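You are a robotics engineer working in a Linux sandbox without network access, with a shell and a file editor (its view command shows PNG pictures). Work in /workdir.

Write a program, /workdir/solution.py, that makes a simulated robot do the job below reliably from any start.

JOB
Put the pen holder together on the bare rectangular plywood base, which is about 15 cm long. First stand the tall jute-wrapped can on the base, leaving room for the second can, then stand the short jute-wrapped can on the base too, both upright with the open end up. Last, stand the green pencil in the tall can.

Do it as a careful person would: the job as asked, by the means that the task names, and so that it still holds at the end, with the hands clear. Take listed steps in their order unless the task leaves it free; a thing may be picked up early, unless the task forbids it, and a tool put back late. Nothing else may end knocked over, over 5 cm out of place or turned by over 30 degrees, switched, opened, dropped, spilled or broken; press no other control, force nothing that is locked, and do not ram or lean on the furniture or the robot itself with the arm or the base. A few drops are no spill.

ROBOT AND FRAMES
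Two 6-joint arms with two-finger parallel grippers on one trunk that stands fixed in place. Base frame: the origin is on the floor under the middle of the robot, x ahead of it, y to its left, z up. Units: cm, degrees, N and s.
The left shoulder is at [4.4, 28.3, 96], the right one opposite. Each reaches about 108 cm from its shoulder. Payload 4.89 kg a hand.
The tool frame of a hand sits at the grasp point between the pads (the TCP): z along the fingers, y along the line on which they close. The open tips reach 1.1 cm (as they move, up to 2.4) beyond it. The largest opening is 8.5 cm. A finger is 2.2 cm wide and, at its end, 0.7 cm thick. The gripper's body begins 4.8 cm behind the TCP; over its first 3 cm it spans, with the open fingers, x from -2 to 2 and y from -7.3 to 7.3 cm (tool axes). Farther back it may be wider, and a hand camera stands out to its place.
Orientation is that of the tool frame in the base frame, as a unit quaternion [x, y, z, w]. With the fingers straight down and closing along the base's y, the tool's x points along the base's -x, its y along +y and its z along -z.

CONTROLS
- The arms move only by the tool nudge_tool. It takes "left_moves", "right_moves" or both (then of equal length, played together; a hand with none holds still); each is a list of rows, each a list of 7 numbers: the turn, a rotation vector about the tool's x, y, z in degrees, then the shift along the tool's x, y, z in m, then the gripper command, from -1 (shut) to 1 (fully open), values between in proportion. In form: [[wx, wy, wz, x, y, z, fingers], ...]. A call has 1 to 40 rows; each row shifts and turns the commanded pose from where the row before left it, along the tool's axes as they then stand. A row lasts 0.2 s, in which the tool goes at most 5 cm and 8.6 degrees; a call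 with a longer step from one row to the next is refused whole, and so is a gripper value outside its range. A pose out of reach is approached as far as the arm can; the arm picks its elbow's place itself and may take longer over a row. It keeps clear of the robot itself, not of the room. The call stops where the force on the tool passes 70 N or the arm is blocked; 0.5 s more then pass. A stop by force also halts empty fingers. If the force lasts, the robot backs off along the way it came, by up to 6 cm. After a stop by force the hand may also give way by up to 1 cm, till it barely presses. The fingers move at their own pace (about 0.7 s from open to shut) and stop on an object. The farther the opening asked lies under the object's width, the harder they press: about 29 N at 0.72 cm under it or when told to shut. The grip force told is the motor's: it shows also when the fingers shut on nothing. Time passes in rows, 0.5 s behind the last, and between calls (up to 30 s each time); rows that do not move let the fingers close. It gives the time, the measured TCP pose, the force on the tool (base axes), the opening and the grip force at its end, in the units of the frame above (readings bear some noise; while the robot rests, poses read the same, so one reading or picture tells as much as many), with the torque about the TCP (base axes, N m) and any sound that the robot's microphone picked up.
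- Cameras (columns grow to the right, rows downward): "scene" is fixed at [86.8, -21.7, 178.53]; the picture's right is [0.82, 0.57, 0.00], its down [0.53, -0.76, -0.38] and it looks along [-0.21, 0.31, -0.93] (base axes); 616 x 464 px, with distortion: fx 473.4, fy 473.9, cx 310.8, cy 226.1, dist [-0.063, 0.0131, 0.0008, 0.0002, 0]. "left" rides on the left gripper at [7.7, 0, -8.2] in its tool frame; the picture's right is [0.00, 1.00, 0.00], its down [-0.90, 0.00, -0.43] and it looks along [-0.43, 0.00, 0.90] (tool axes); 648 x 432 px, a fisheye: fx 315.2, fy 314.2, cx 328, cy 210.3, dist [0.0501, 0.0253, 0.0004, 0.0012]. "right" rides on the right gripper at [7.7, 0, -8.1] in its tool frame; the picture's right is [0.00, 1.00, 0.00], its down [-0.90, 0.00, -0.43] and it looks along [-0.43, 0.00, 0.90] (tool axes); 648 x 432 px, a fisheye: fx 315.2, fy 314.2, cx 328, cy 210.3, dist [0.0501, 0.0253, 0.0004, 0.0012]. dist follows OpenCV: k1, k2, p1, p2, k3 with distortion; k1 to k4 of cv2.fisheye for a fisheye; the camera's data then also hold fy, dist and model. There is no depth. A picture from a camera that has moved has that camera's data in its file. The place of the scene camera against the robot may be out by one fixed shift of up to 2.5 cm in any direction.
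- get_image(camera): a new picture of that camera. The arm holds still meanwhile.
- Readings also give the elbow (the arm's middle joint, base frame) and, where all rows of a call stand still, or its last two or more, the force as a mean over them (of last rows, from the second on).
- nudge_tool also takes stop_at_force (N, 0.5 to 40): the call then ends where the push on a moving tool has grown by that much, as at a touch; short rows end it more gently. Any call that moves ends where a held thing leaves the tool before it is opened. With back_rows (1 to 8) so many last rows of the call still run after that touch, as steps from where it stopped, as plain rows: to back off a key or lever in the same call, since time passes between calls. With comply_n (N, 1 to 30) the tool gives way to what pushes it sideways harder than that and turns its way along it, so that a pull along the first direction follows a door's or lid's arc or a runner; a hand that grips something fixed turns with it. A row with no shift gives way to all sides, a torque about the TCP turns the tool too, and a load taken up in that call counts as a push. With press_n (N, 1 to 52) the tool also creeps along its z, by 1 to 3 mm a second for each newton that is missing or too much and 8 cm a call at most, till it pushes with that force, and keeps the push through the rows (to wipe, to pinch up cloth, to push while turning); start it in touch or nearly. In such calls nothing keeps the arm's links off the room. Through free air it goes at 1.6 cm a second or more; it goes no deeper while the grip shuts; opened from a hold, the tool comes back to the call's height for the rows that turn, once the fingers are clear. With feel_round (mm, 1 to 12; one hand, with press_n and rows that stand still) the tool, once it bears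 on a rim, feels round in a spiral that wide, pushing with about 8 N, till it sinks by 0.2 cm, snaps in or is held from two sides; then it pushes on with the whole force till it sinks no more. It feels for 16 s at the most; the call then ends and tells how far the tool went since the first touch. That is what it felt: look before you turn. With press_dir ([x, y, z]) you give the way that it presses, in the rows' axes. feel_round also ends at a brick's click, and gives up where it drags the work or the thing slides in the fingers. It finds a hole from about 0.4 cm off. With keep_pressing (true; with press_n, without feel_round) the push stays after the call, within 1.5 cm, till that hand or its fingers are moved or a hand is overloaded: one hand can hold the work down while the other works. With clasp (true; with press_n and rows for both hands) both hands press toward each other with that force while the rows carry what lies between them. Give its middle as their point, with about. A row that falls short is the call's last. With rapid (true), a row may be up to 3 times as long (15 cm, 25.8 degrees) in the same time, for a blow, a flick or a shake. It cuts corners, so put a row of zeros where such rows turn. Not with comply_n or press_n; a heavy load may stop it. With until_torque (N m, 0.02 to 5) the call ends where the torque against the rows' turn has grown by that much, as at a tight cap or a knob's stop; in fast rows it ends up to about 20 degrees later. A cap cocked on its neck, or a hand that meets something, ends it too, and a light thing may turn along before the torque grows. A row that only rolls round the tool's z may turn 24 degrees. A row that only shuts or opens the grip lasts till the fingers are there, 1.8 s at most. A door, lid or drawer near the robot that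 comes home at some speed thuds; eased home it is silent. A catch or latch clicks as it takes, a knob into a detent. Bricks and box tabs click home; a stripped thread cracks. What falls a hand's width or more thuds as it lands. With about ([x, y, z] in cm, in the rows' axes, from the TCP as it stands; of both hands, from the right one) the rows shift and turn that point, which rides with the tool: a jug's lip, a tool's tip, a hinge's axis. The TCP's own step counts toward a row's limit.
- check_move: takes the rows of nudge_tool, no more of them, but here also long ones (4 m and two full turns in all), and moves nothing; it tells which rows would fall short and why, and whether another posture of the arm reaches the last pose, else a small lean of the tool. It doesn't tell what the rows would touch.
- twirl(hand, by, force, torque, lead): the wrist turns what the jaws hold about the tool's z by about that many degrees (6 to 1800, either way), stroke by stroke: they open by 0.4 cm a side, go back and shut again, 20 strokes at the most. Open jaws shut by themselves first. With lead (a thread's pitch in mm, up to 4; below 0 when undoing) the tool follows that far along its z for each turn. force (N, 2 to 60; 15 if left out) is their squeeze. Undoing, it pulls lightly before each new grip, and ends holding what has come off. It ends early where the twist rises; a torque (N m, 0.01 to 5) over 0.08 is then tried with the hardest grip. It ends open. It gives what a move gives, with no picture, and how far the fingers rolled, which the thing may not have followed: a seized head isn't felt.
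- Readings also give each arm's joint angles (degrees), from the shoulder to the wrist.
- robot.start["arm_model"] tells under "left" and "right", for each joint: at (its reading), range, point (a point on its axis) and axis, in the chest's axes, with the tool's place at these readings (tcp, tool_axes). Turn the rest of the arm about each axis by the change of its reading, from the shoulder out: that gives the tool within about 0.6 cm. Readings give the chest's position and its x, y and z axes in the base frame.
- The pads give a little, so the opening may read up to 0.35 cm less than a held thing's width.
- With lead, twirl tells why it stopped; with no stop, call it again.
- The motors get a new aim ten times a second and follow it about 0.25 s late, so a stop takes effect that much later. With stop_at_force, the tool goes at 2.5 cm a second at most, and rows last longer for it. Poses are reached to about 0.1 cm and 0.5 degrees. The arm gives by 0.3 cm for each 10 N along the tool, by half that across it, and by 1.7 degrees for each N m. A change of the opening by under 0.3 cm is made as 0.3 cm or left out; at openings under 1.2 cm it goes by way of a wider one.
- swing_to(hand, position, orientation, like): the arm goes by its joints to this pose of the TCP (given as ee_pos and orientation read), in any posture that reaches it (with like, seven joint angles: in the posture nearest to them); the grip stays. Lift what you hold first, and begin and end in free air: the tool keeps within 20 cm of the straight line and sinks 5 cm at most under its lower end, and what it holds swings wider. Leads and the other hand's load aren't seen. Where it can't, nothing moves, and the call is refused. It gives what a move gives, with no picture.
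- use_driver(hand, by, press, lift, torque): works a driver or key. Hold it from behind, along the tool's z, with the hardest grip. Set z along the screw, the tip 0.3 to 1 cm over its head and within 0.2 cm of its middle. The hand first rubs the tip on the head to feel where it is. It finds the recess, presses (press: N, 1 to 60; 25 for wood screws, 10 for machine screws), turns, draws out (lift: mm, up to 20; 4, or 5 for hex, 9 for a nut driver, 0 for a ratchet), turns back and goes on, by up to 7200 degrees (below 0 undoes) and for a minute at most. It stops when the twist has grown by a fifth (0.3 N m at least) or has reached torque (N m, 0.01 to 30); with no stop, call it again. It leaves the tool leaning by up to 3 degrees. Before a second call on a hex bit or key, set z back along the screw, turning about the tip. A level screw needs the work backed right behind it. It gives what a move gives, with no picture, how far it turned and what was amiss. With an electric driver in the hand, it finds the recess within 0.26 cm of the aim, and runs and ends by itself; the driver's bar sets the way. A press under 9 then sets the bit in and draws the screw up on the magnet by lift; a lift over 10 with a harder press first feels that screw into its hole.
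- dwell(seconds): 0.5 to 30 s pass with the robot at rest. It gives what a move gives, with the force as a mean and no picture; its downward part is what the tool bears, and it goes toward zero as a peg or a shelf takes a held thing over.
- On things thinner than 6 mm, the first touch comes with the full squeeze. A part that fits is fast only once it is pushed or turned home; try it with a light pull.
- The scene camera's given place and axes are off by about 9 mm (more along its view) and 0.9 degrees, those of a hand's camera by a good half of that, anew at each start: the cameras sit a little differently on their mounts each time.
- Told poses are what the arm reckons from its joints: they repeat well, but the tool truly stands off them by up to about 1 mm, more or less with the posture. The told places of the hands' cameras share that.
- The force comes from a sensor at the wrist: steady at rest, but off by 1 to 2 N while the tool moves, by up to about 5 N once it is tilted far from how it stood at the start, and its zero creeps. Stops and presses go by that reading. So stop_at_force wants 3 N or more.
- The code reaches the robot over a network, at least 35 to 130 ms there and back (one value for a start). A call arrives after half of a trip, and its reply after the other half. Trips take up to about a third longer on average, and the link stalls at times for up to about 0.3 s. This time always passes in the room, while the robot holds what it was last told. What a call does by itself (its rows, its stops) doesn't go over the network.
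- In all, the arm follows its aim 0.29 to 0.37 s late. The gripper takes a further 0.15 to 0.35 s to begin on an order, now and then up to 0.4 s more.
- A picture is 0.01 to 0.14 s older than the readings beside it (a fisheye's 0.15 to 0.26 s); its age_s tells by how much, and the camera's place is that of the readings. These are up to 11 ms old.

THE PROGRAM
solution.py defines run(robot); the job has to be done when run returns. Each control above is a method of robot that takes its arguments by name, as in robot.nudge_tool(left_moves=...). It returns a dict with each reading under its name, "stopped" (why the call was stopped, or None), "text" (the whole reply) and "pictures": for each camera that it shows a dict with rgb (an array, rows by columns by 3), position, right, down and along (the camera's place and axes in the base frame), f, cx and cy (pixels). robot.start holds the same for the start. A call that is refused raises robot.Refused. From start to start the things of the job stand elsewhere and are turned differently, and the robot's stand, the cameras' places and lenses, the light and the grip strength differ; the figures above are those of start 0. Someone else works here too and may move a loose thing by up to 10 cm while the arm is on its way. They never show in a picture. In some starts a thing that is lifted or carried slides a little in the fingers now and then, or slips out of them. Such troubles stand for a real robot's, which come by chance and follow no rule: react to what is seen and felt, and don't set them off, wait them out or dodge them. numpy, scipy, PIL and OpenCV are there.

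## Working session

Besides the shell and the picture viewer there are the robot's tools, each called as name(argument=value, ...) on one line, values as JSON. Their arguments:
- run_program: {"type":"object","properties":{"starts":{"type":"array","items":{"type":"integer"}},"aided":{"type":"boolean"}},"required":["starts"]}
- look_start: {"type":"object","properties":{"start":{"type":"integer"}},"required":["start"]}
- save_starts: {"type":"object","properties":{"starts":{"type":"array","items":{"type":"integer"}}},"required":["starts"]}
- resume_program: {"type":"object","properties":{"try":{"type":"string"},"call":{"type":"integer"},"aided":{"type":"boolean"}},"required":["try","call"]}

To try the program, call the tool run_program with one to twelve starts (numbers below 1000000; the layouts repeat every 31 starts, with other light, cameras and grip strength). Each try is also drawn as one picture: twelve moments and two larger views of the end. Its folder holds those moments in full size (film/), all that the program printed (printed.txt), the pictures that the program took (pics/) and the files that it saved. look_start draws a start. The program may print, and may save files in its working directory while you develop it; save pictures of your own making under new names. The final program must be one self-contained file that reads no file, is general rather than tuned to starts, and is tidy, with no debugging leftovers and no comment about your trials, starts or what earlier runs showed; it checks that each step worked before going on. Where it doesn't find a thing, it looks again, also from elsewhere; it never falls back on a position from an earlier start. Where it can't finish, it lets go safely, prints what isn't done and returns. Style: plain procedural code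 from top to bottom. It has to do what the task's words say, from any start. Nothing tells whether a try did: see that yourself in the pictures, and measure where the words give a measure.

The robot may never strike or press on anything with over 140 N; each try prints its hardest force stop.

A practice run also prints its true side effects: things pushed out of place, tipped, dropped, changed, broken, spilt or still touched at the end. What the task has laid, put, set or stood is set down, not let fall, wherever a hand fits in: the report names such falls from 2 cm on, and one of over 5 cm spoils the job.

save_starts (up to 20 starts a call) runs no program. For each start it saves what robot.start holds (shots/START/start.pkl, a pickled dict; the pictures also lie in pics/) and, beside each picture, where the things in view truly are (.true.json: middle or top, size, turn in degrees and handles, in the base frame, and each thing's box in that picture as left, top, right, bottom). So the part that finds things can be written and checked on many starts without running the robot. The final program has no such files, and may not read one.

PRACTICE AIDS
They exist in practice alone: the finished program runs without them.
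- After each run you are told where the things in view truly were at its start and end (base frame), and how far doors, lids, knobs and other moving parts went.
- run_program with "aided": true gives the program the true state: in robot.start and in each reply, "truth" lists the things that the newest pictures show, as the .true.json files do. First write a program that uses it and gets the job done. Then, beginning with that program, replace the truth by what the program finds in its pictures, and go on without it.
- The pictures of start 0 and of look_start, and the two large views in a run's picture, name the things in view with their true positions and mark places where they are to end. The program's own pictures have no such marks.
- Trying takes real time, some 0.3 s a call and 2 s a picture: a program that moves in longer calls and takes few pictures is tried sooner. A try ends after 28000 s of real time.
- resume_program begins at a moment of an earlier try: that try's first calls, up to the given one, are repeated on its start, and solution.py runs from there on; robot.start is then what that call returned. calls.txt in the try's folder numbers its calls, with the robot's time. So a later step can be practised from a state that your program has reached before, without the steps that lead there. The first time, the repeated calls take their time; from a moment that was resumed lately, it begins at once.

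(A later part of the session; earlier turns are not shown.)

View /workdir/pics/sheet0.jpg

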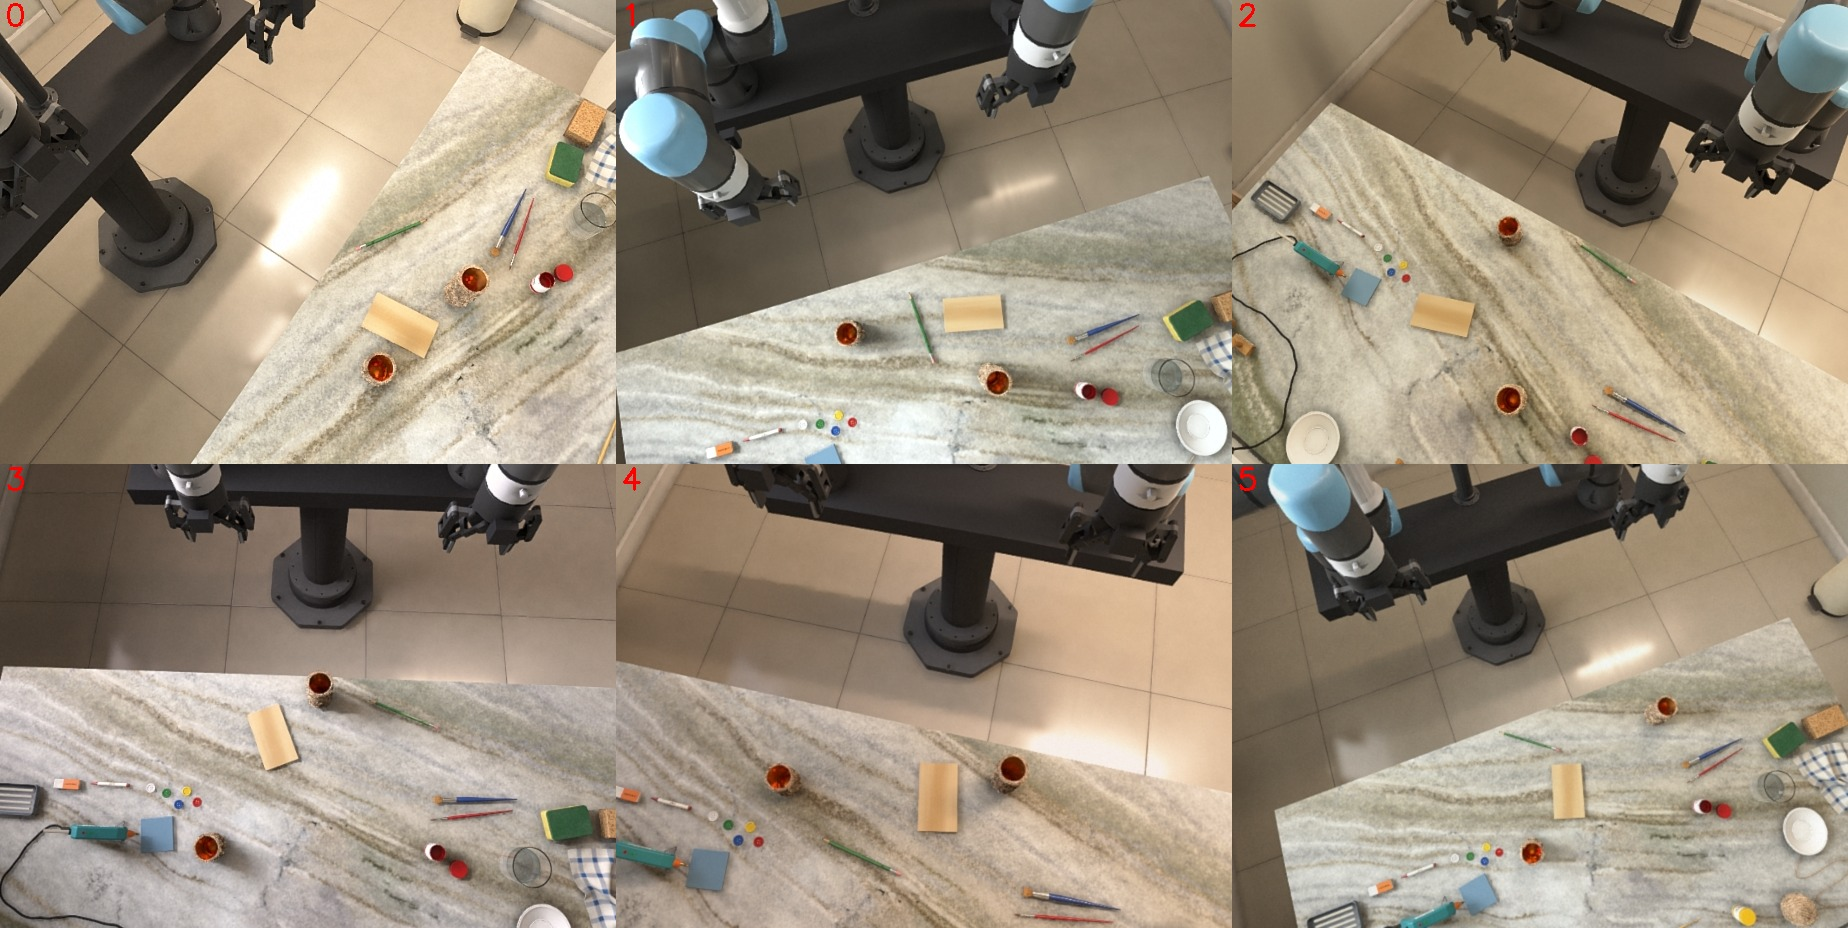

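View /workdir/pics/sheet6.jpg

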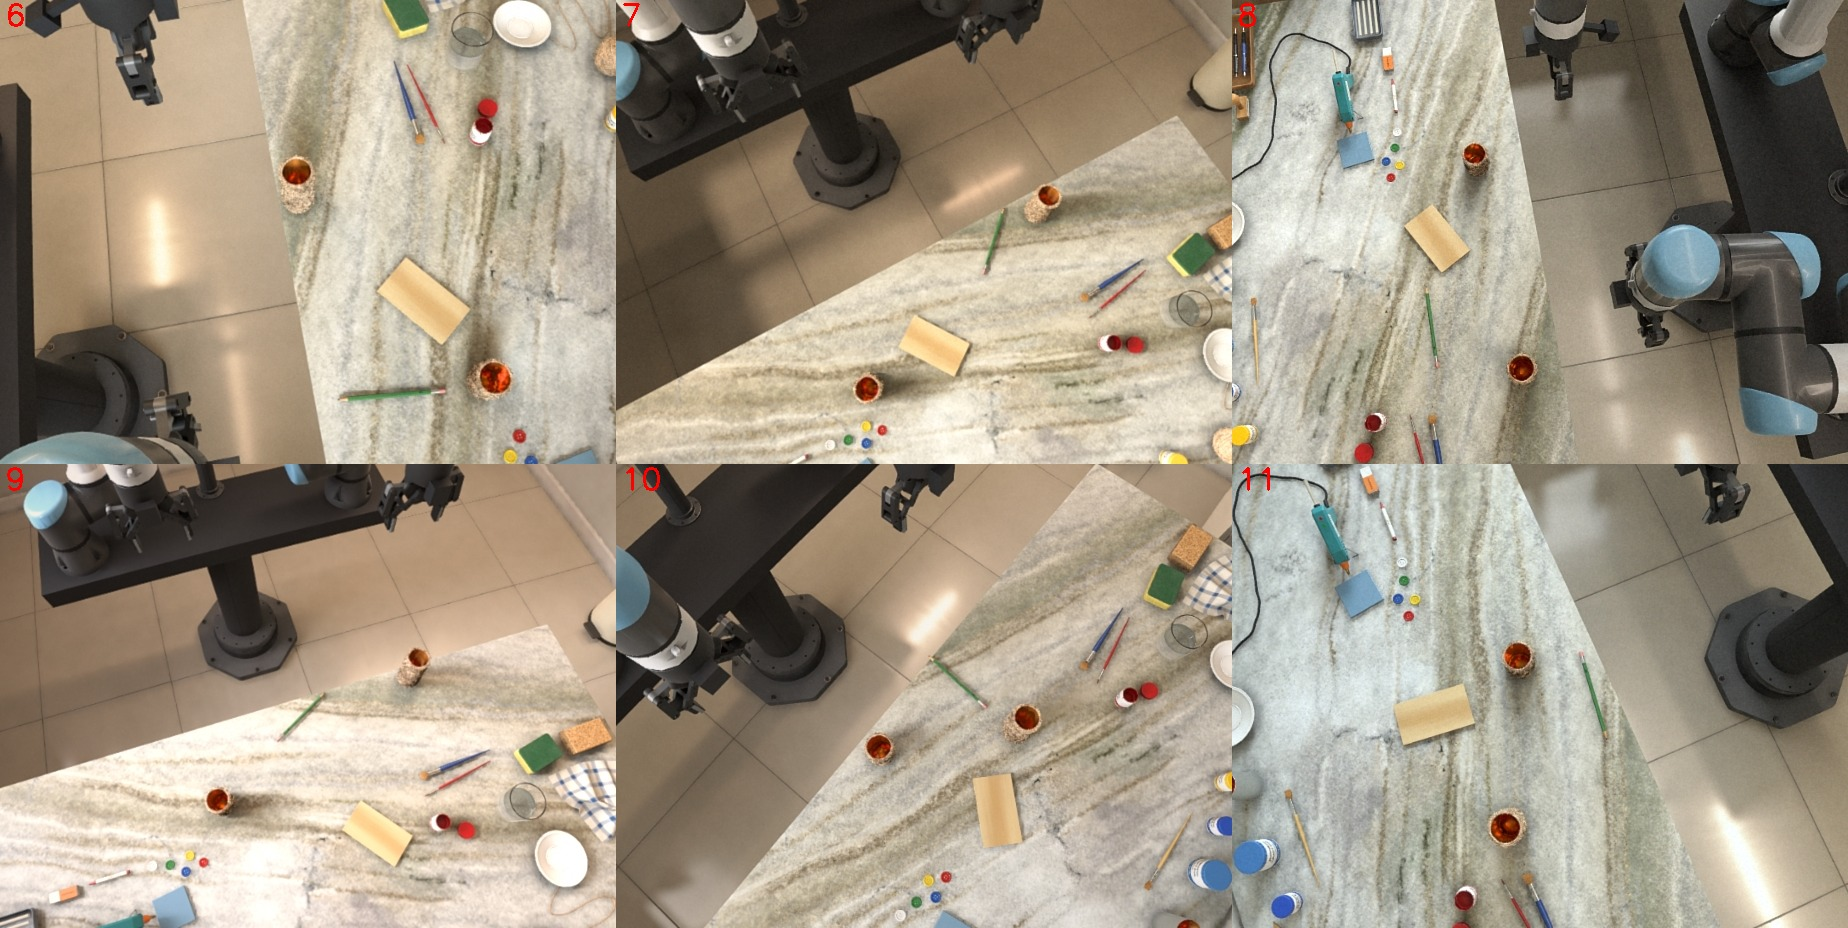

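View /workdir/pics/sheet12.jpg

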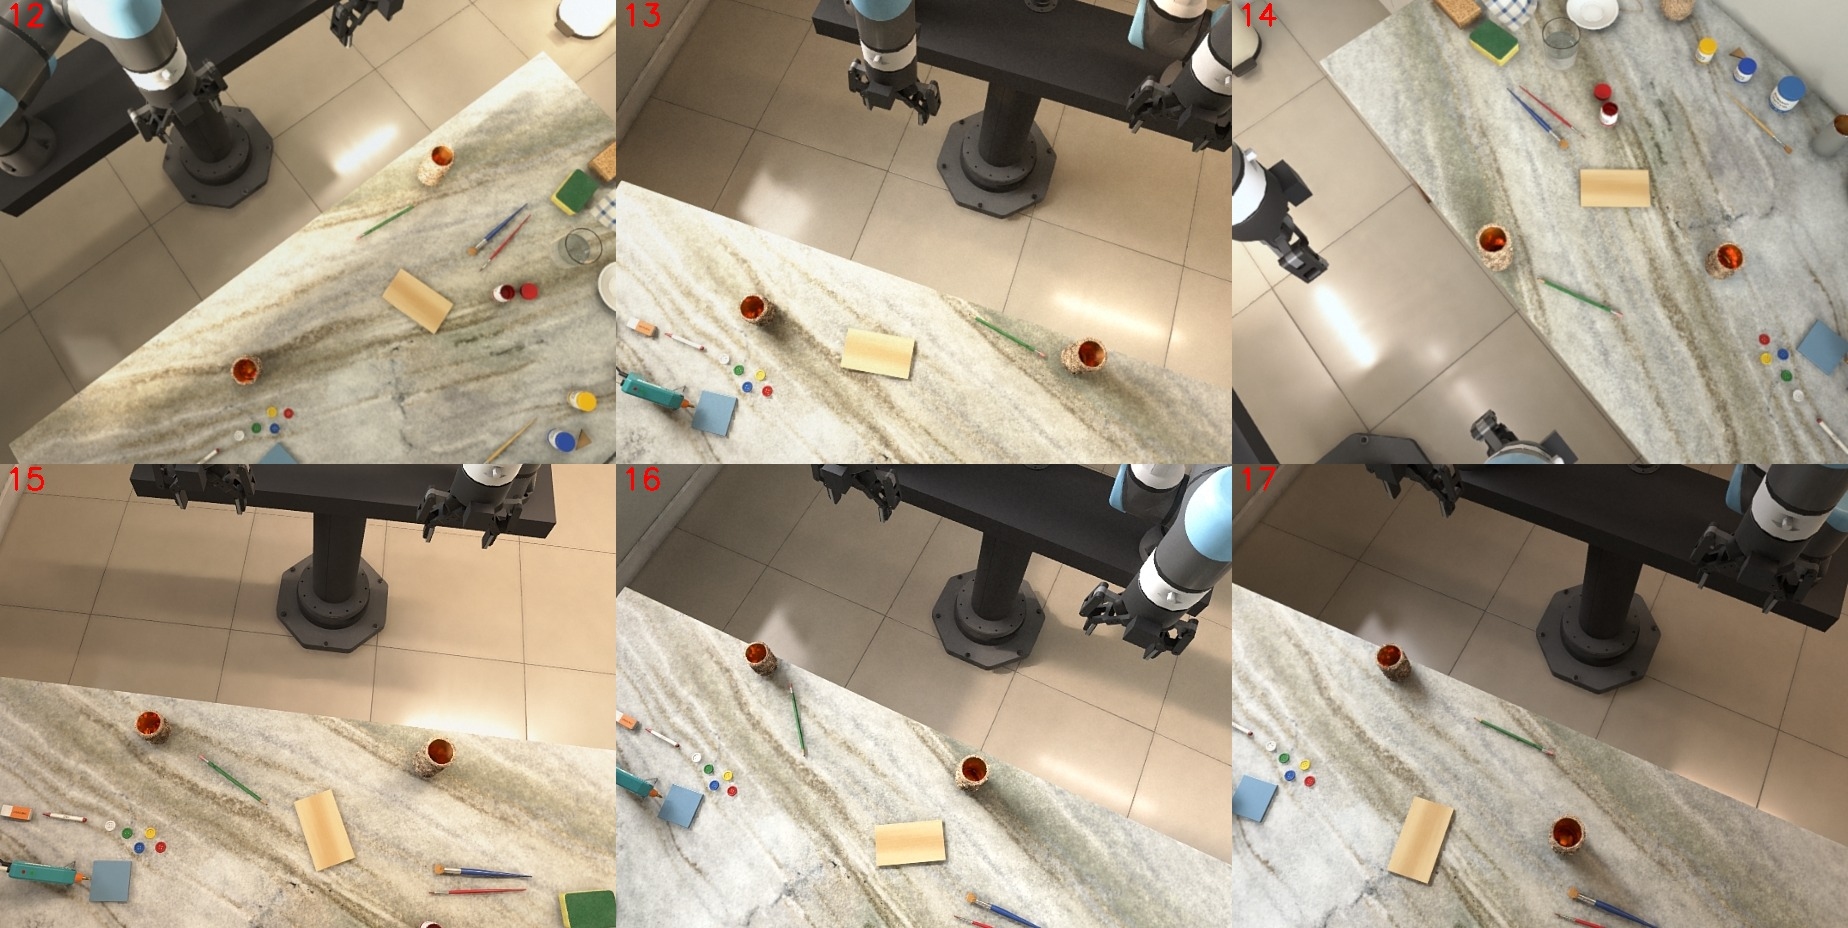

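```bash
cd /workdir; cat > solution.py <<'E'
import numpy as np
from scipy.spatial.transform import Rotation as Rot

def frame(yaw, tilt, flip):
    a, t = np.radians(yaw), np.radians(tilt)
    z = np.array([np.cos(a)*np.sin(t), np.sin(a)*np.sin(t), -np.cos(t)])
    y = np.array([-np.sin(a), np.cos(a), 0])*flip
    return np.column_stack([np.cross(y, z), y, z])

def go(robot, st, hand, p, R, grip=1, **kw):
    p0 = np.array(st[hand+'_ee_pos']); R0 = Rot.from_quat(st[hand+'_orientation']).as_matrix()
    rv = Rot.from_matrix(R0.T@R).as_rotvec()
    n = int(max(1, np.ceil(np.linalg.norm(p-p0)/4), np.ceil(np.degrees(np.linalg.norm(rv))/8)))
    rows = []
    for i in range(n):
        Ri = R0@Rot.from_rotvec(rv*i/n).as_matrix()
        rows.append([*np.degrees(rv/n), *(Ri.T@(p-p0)/n/100), grip])
    r = robot.nudge_tool(**{hand+'_moves': np.array(rows).tolist()}, **kw)
    Rn = Rot.from_quat(r[hand+'_orientation']).as_matrix()
    print(hand, np.round(p,2), '->', r[hand+'_ee_pos'], np.degrees(Rot.from_matrix(Rn.T@R).magnitude()).round(2), r[hand+'_joint angles'], r['stopped'], r['time_s'], list(r['pictures']))
    return r

def run(robot):
    st = robot.start
    print(st.get('truth'))
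    T = {t['name'].split()[0]: np.array(t['centre']) for t in st['truth']}
    st = go(robot, st, 'left', np.array([75., 20, 108]), frame(-20, 10, 1))
    print(st['text'], list(st))
    r = robot.get_image(camera='left'); print(r['text'], list(r))
    st = go(robot, st, 'left', np.array([80., 20, 106]), frame(90, 0, 1))
    robot.get_image(camera='left'); robot.get_image(camera='scene')
    st = go(robot, st, 'left', np.array([80., 15, 106]), frame(-50, 30, -1))
    robot.get_image(camera='left'); robot.get_image(camera='scene')
    R = frame(-35, 45, -1)
    c = T['tall']+[0, 0, 3]
    st = go(robot, st, 'left', c-R[:, 2]*10, R)
    robot.get_image(camera='left'); robot.get_image(camera='scene')
    r = robot.check_move(left_moves=[[0,0,0,0,0,0.1,1],[0,0,0,0.2,0,0.2,1]]); print(r)
    st = go(robot, st, 'left', c, R, stop_at_force=8)
    robot.get_image(camera='left')
    st = go(robot, st, 'left', c, R, -1); print(st['text'])
    st = go(robot, st, 'left', c, R, -1); print(st['text'])
    st = go(robot, st, 'left', c+[0,0,3], R, -1); print(st['text'])
    r = robot.get_image(camera='left'); print(r['truth']); robot.get_image(camera='scene')
    print(robot.dwell(seconds=1)['text'])
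    st = go(robot, st, 'left', c+[0,0,-1], R, -1, stop_at_force=4); print(st['text'])
    st = robot.nudge_tool(left_moves=[[0]*6+[1]]); print(st['text'])
    st = go(robot, st, 'left', c-R[:, 2]*10, R)
    r = robot.get_image(camera='left'); print(r['truth'])
    st = go(robot, st, 'left', np.array([80., 0, 140]), frame(-60, 90, -1)@Rot.from_euler('z', 90, degrees=True).as_matrix())
    robot.get_image(camera='scene')
    st = go(robot, st, 'left', np.array([80., 0, 140]), frame(-60, 90, 1))
    robot.get_image(camera='scene')
E
```

```text
(no output)
```

run_program(starts=[0], aided=true)

```text
start 0: the program ran to its end; ended at 34 s after 28 calls; force stops 0; side effects: none; picture: runs/002_start0/film.png
truly, at the start (base frame, cm): tall jute-wrapped can middle [99.3, 15.5, 83.8], turned 171.0 degrees; plywood base middle [92.6, 3.2, 78.3], turned -174.0 degrees; short jute-wrapped can middle [93.2, -7.4, 81.5], turned 21.0 degrees; pencil middle [81.0, 19.1, 78.4], turned 58.0 degrees
truly, at the end (base frame, cm): tall jute-wrapped can middle [99.4, 15.5, 83.8], turned 171.0 degrees; plywood base middle [92.6, 3.2, 78.3], turned -174.0 degrees; short jute-wrapped can middle [93.2, -7.4, 81.5], turned 21.0 degrees; pencil middle [81.0, 19.1, 78.4], turned 58.0 degrees
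rientation: [0.881, -0.276, 0.366, 0.115]
left_force: [-0.4, -0.4, 2.7]
left_mean force: [-0.23, -0.42, 2.84]
left_moment: [0.2, 0.14, 0.08]
left_opening: 8.51
left_finger_force: 0.0
left_joint angles: [2.4, 62.3, 0.0, 55.6, 158.1, 67.7, 155.9]
left_elbow: [43.6, 39.7, 115.82]
right_ee_pos: [44.15, -17.44, 121.55]
right_orientation: [0.001, 1.0, 0.0, -0.001]
right_force: [-0.1, -0.2, -0.3]
right_mean force: [-0.06, -0.19, -0.18]
right_moment: [0.03, 0.0, 0.02]
right_opening: 8.51
right_finger_force: 0.1
right_joint angles: [15.6, -6.9, 0.0, 85.8, 78.8, 90.0, 15.6]
right_elbow: [0.91, -42.71, 138.21]
left joints allow a turn about the tool's z of: [330.0, -20.0]
chest position: [0.01, -0.02, 96.01]
chest axes: [[1.0, 0.0, 0.0], [0.0, 1.0, 0.0], [0.0, 0.0, 1.0]]
left [93.51 19.56 93.87] -> [93.55, 19.6, 93.86] 0.15 [-0.7, 48.2, 0.0, 71.7, 158.9, 65.6, 153.1] None 26.1 []
[{'name': 'tall jute-wrapped can', 'centre': [99.4, 15.5, 83.8], 'size': [5.7, 5.7, 11.7], 'yaw': 171.0, 'tilt': 0, 'foot_top_z': [78.0, 89.7]}, {'name': 'plywood base', 'centre': [92.6, 3.2, 78.3], 'size': [14.0, 8.0, 0.6], 'yaw': -174.0, 'tilt': 0, 'foot_top_z': [78.0, 78.6]}, {'name': 'short jute-wrapped can', 'centre': [93.2, -7.4, 81.5], 'size': [5.6, 5.6, 7.0], 'yaw': 21.0, 'tilt': 0, 'foot_top_z': [78.0, 85.0]}, {'name': 'pencil', 'centre': [81.0, 19.1, 78.4], 'size': [17.2, 0.8, 0.8], 'yaw': 58.0, 'tilt': 0, 'foot_top_z': [78.0, 78.8]}, {'name': 'wide blue brush', 'centre': [101.5, 37.0, 78.6], 'size': [19.0, 1.8, 1.2], 'yaw': -88.0, 'tilt': 0, 'foot_top_z': [78.0, 79.2]}, {'name': 'red paint pot', 'centre': [113.0, 27.0, 80.2], 'size': [3.6, 3.6, 4.5], 'yaw': -90.0, 'tilt': 0, 'foot_top_z': [78.0, 82.5]}, {'name': 'thin red brush', 'centre': [105.0, 36.0, 78.3], 'size': [19.0, 0.6, 0.6], 'yaw': -82.0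, 'tilt': 0, 'foot_top_z': [78.0, 78.6]}, {'name': 'red paint cap', 'centre': [116.5, 32.5, 78.5], 'size': [3.8, 3.8, 1.1], 'yaw': -90.0, 'tilt': 0, 'foot_top_z': [78.0, 79.1]}, {'name': 'brush water glass', 'centre': [115.0, 45.0, 82.6], 'size': [8.0, 7.8, 9.2], 'yaw': -90.0, 'tilt': 0, 'foot_top_z': [78.0, 87.2]}, {'name': 'sponge', 'centre': [106.0, 57.0, 79.6], 'corners': [[109.7, 53.1, 78.3], [108.2, 61.9, 78.3], [102.3, 60.9, 78.3], [103.8, 52.1, 79.7]], 'top_z': 81.2}]
left [ 80.   0. 140.] -> [80.0, -0.08, 139.93] 0.36 [7.0, 35.7, 0.0, 55.0, 180.4, 36.8, 89.7] None 30.0 []
left [ 80.   0. 140.] -> [79.98, -0.01, 140.02] 0.21 [7.0, 35.6, 0.0, 55.1, 180.6, 37.1, -0.3] None 33.4 []
```

```bash
cd /workdir/runs/002_start0; ls . pics film; cat calls.txt | cut -c1-200; grep -v '^right_\|^chest' printed.txt | cut -c1-900
cat > /workdir/sheet.py <<'E'
import sys,cv2,numpy as np,os
def sheet(ims,out,cols=3,size=(648,432),names=None):
    a=[]
    for i,im in enumerate(ims):
        s=min(size[0]/im.shape[1],size[1]/im.shape[0]); im=cv2.resize(im,None,fx=s,fy=s)
        if im.ndim==2: im=cv2.cvtColor(im,cv2.COLOR_GRAY2BGR)
        b=np.zeros((size[1],size[0],3),np.uint8); b[:im.shape[0],:im.shape[1]]=im[:size[1],:size[0]]
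        if names: cv2.putText(b,str(names[i]),(4,16),0,.5,(255,0,255),1)
        a.append(b)
    while len(a)%cols: a.append(a[0]*0)
    cv2.imwrite(out,np.vstack([np.hstack(a[i:i+cols]) for i in range(0,len(a),cols)]),[1,92])
if __name__=='__main__':
    f=sys.argv[1:]; sheet([cv2.imread(x) for x in f],'/workdir/pics/s.jpg',names=[x[-36:] for x in f])
E
python /workdir/sheet.py $(ls pics/*.png | tail -n 14)
```

```text
.:
calls.txt
film
film.png
pics
printed.txt
solution.py

film:
00_0s.png
01_6s.png
02_6s.png
03_8s.png
04_10s.png
05_17s.png
06_19s.png
07_25s.png
08_30s.png
09_30s.png
10_34s.png
11_34s.png

pics:
000_left.json
000_left.png
000_right.json
000_right.png
000_scene.json
000_scene.png
002_left.json
002_left.png
005_left.json
005_left.png
006_scene.json
006_scene.png
008_left.json
008_left.png
009_scene.json
009_scene.png
011_left.json
011_left.png
012_scene.json
012_scene.png
015_left.json
015_left.png
020_left.json
020_left.png
021_scene.json
021_scene.png
027_left.json
027_left.png
030_scene.json
030_scene.png
032_scene.json
032_scene.png
1 2.1 s nudge_tool
2 2.2 s get_image
3 5.8 s nudge_tool
4 5.9 s get_image
5 6.0 s get_image
6 8.1 s nudge_tool
7 8.3 s get_image
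8 8.4 s get_image
9 10.1 s nudge_tool
10 10.2 s get_image
11 10.4 s get_image
12 10.5 s check_move
13 15.2 s nudge_tool
14 15.3 s get_image
15 17.1 s nudge_tool
16 18.1 s nudge_tool
17 19.0 s nudge_tool
18 19.1 s get_image
19 19.3 s get_image
20 20.9 s dwell
21 23.2 s nudge_tool
22 24.7 s nudge_tool
23 26.1 s nudge_tool
24 26.2 s get_image
25 30.0 s nudge_tool
26 30.3 s get_image
27 33.4 s nudge_tool
28 33.5 s get_image
[{'name': 'tall jute-wrapped can', 'centre': [99.3, 15.5, 83.8], 'size': [5.7, 5.7, 11.7], 'yaw': 171.0, 'tilt': 0, 'foot_top_z': [78.0, 89.7]}, {'name': 'plywood base', 'centre': [92.6, 3.2, 78.3], 'size': [14.0, 8.0, 0.6], 'yaw': -174.0, 'tilt': 0, 'foot_top_z': [78.0, 78.6]}, {'name': 'short jute-wrapped can', 'centre': [93.2, -7.4, 81.5], 'size': [5.6, 5.6, 7.0], 'yaw': 21.0, 'tilt': 0, 'foot_top_z': [78.0, 85.0]}, {'name': 'pencil', 'centre': [81.0, 19.1, 78.4], 'size': [17.2, 0.8, 0.8], 'yaw': 58.0, 'tilt': 0, 'foot_top_z': [78.0, 78.8]}]
left [ 75.  20. 108.] -> [75.01, 20.0, 107.98] 0.34 [6.2, 25.4, 0.0, 70.8, 105.6, 87.7, -13.5] None 2.1 []
time_s: 2.1
left_ee_pos: [75.01, 20.0, 107.98]
left_orientation: [0.172, 0.981, -0.015, 0.083]
left_force: [-0.2, 0.0, 0.6]
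left_moment: [0.01, -0.03, -0.01]
left_opening: 8.51
left_finger_force: 0.0
left_joint angles: [6.2, 25.4, 0.0, 70.8, 105.6, 87.7, -13.5]
left_elbow: [23.99, 39.29, 134.41]
left joints allow a turn about the tool's z of: [160.0, -180.0]
taken ['stopped', 'text', 'taken', 'truth', 'pictures']
left [ 80.  20. 106.] -> [79.97, 19.98, 106.03] 0.11 [6.6, 39.1, 0.0, 49.1, 88.2, 90.1, 96.6] None 5.8 []
left [ 80.  15. 106.] -> [79.99, 15.08, 106.06] 0.43 [3.6, 28.0, 0.0, 77.3, 127.4, 68.6, 137.9] None 8.1 []
left [93.51 19.56 93.87] -> [93.53, 19.53, 93.85] 0.5 [-0.5, 48.2, 0.0, 71.6, 158.6, 65.9, 152.8] None 10.1 []
{'stopped': None, 'text': 'left hand would fall short: row 2 (row 2: joint 3 at its end (1 is at the shoulder); short by 18.4 cm and 0.0 degrees; no clear posture reaches the last pose from here)', 'left hand would fall short': 'row 2 (row 2: joint 3 at its end (1 is at the shoulder); short by 18.4 cm and 0.0 degrees; no clear posture reaches the last pose from here)', 'truth': [{'name': 'tall jute-wrapped can', 'centre': [99.3, 15.5, 83.8], 'size': [5.7, 5.7, 11.7], 'yaw': 171.0, 'tilt': 0, 'foot_top_z': [78.0, 89.7]}, {'name': 'plywood base', 'centre': [92.6, 3.2, 78.3], 'size': [14.0, 8.0, 0.6], 'yaw': -174.0, 'tilt': 0, 'foot_top_z': [78.0, 78.6]}, {'name': 'short jute-wrapped can', 'centre': [93.2, -7.4, 81.5], 'size': [5.6, 5.6, 7.0], 'yaw': 21.0, 'tilt': 0, 'foot_top_z': [78.0, 85.0]}, {'name': 'pencil', 'centre': [81.0, 19.1, 78.4], 'size': [17.2, 0.8, 0.8], 'yaw': 58.0, 'tilt': 
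left [99.3 15.5 86.8] -> [99.33, 15.42, 86.77] 0.21 [2.4, 62.3, 0.0, 55.5, 158.0, 67.4, 155.6] None 15.2 []
left [99.3 15.5 86.8] -> [99.26, 15.52, 86.78] 0.24 [2.4, 62.2, 0.0, 55.9, 158.3, 67.7, 155.9] None 17.1 []
time_s: 17.1
left_ee_pos: [99.26, 15.52, 86.78]
left_orientation: [0.881, -0.276, 0.366, 0.115]
left_force: [-0.4, -0.4, 1.7]
left_moment: [0.13, 0.04, 0.05]
left_opening: 5.68
left_finger_force: 28.8
left_joint angles: [2.4, 62.2, 0.0, 55.9, 158.3, 67.7, 155.9]
left_elbow: [43.51, 39.69, 115.81]
left joints allow a turn about the tool's z of: [330.0, -20.0]
left [99.3 15.5 86.8] -> [99.26, 15.52, 86.78] 0.24 [2.4, 62.2, 0.0, 55.9, 158.3, 67.7, 155.9] None 18.1 []
time_s: 18.1
left_ee_pos: [99.26, 15.52, 86.78]
left_orientation: [0.881, -0.276, 0.366, 0.115]
left_force: [-0.3, -0.6, 1.5]
left_moment: [0.15, 0.05, 0.07]
left_opening: 5.68
left_finger_force: 28.7
left_joint angles: [2.4, 62.2, 0.0, 55.9, 158.3, 67.7, 155.9]
left_elbow: [43.51, 39.69, 115.81]
left joints allow a turn about the tool's z of: [330.0, -20.0]
left [99.3 15.5 89.8] -> [99.34, 15.43, 89.81] 0.35 [2.4, 60.1, 0.0, 55.1, 155.2, 67.3, 155.4] None 19.0 []
time_s: 19.0
left_ee_pos: [99.34, 15.43, 89.81]
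left_orientation: [0.881, -0.28, 0.364, 0.117]
left_force: [0.1, -0.1, 1.3]
left_moment: [0.13, 0.11, 0.0]
left_opening: 5.68
left_finger_force: 28.5
left_joint angles: [2.4, 60.1, 0.0, 55.1, 155.2, 67.3, 155.4]
left_elbow: [42.79, 39.81, 117.2]
left joints allow a turn about the tool's z of: [330.0, -20.0]
[{'name': 'tall jute-wrapped can', 'centre': [99.4, 15.4, 86.9], 'size': [5.7, 5.7, 11.7], 'yaw': 170.0, 'tilt': 0, 'foot_top_z': [81.1, 92.8]}, {'name': 'plywood base', 'centre': [92.6, 3.2, 78.3], 'size': [14.0, 8.0, 0.6], 'yaw': -174.0, 'tilt': 0, 'foot_top_z': [78.0, 78.6]}, {'name': 'short jute-wrapped can', 'centre': [93.2, -7.4, 81.5], 'size': [5.6, 5.6, 7.0], 'yaw': 21.0, 'tilt': 0, 'foot_top_z': [78.0, 85.0]}, {'name': 'pencil', 'centre': [81.0, 19.1, 78.4], 'size': [17.2, 0.8, 0.8], 'yaw': 58.0, 'tilt': 0, 'foot_top_z': [78.0, 78.8]}, {'name': 'red paint pot', 'centre': [113.0, 27.0, 80.2], 'size': [3.6, 3.6, 4.5], 'yaw': -90.0, 'tilt': 0, 'foot_top_z': [78.0, 82.5]}, {'name': 'wide blue brush', 'centre': [101.5, 37.0, 78.6], 'size': [19.0, 1.8, 1.2], 'yaw': -88.0, 'tilt': 0, 'foot_top_z': [78.0, 79.2]}, {'name': 'thin red brush', 'centre': [105.0, 36.0, 78.3], 'size': [19.0, 0
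time_s: 20.9
left_ee_pos: [99.34, 15.42, 89.85]
left_orientation: [0.88, -0.28, 0.365, 0.116]
left_force: [0.5, 0.1, 1.5]
left_mean force: [0.31, -0.06, 1.66]
left_moment: [0.12, 0.16, -0.03]
left_opening: 5.68
left_finger_force: 28.4
left_joint angles: [2.3, 60.1, 0.0, 55.1, 155.3, 67.3, 155.4]
left_elbow: [42.79, 39.81, 117.2]
left [99.3 15.5 85.8] -> [99.33, 15.49, 86.79] 0.24 [2.4, 62.3, 0.0, 55.6, 158.1, 67.7, 155.9] stopped in row 2 (left hand): the force on the tool changed by as much as was asked; the commanded pose now lies on the row's line, as far along as the tool got 23.2 []
time_s: 23.2
left_ee_pos: [99.33, 15.49, 86.79]
left_orientation: [0.881, -0.276, 0.366, 0.115]
left_force: [-0.2, -0.3, 3.2]
left_moment: [0.21, 0.13, 0.08]
left_opening: 5.68
left_finger_force: 28.8
left_joint angles: [2.4, 62.3, 0.0, 55.6, 158.1, 67.7, 155.9]
left_elbow: [43.6, 39.7, 115.82]
left joints allow a turn about the tool's z of: [330.0, -20.0]
stopped in row 2 (left hand): the force on the tool changed by as much as was asked; the commanded pose now lies on the row's line, as far along as the tool got
time_s: 24.7
left_ee_pos: [99.33, 15.48, 86.79]
left_orientation: [0.881, -0.276, 0.366, 0.115]
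left_force: [-0.4, -0.4, 2.7]
left_mean force: [-0.23, -0.42, 2.84]
left_moment: [0.2, 0.14, 0.08]
left_opening: 8.51
left_finger_force: 0.0
left_joint angles: [2.4, 62.3, 0.0, 55.6, 158.1, 67.7, 155.9]
left_elbow: [43.6, 39.7, 115.82]
left joints allow a turn about the tool's z of: [330.0, -20.0]
left [93.51 19.56 93.87] -> [93.55, 19.6, 93.86] 0.15 [-0.7, 48.2, 0.0, 71.7, 158.9, 65.6, 153.1] None 26.1 []
[{'name': 'tall jute-wrapped can', 'centre': [99.4, 15.5, 83.8], 'size': [5.7, 5.7, 11.7], 'yaw': 171.0, 'tilt': 0, 'foot_top_z': [78.0, 89.7]}, {'name': 'plywood base', 'centre': [92.6, 3.2, 78.3], 'size': [14.0, 8.0, 0.6], 'yaw': -174.0, 'tilt': 0, 'foot_top_z': [78.0, 78.6]}, {'name': 'short jute-wrapped can', 'centre': [93.2, -7.4, 81.5], 'size': [5.6, 5.6, 7.0], 'yaw': 21.0, 'tilt': 0, 'foot_top_z': [78.0, 85.0]}, {'name': 'pencil', 'centre': [81.0, 19.1, 78.4], 'size': [17.2, 0.8, 0.8], 'yaw': 58.0, 'tilt': 0, 'foot_top_z': [78.0, 78.8]}, {'name': 'wide blue brush', 'centre': [101.5, 37.0, 78.6], 'size': [19.0, 1.8, 1.2], 'yaw': -88.0, 'tilt': 0, 'foot_top_z': [78.0, 79.2]}, {'name': 'red paint pot', 'centre': [113.0, 27.0, 80.2], 'size': [3.6, 3.6, 4.5], 'yaw': -90.0, 'tilt': 0, 'foot_top_z': [78.0, 82.5]}, {'name': 'thin red brush', 'centre': [105.0, 36.0, 78.3], 'size': [19.0, 0
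left [ 80.   0. 140.] -> [80.0, -0.08, 139.93] 0.36 [7.0, 35.7, 0.0, 55.0, 180.4, 36.8, 89.7] None 30.0 []
left [ 80.   0. 140.] -> [79.98, -0.01, 140.02] 0.21 [7.0, 35.6, 0.0, 55.1, 180.6, 37.1, -0.3] None 33.4 []
```

View /workdir/pics/s.jpg

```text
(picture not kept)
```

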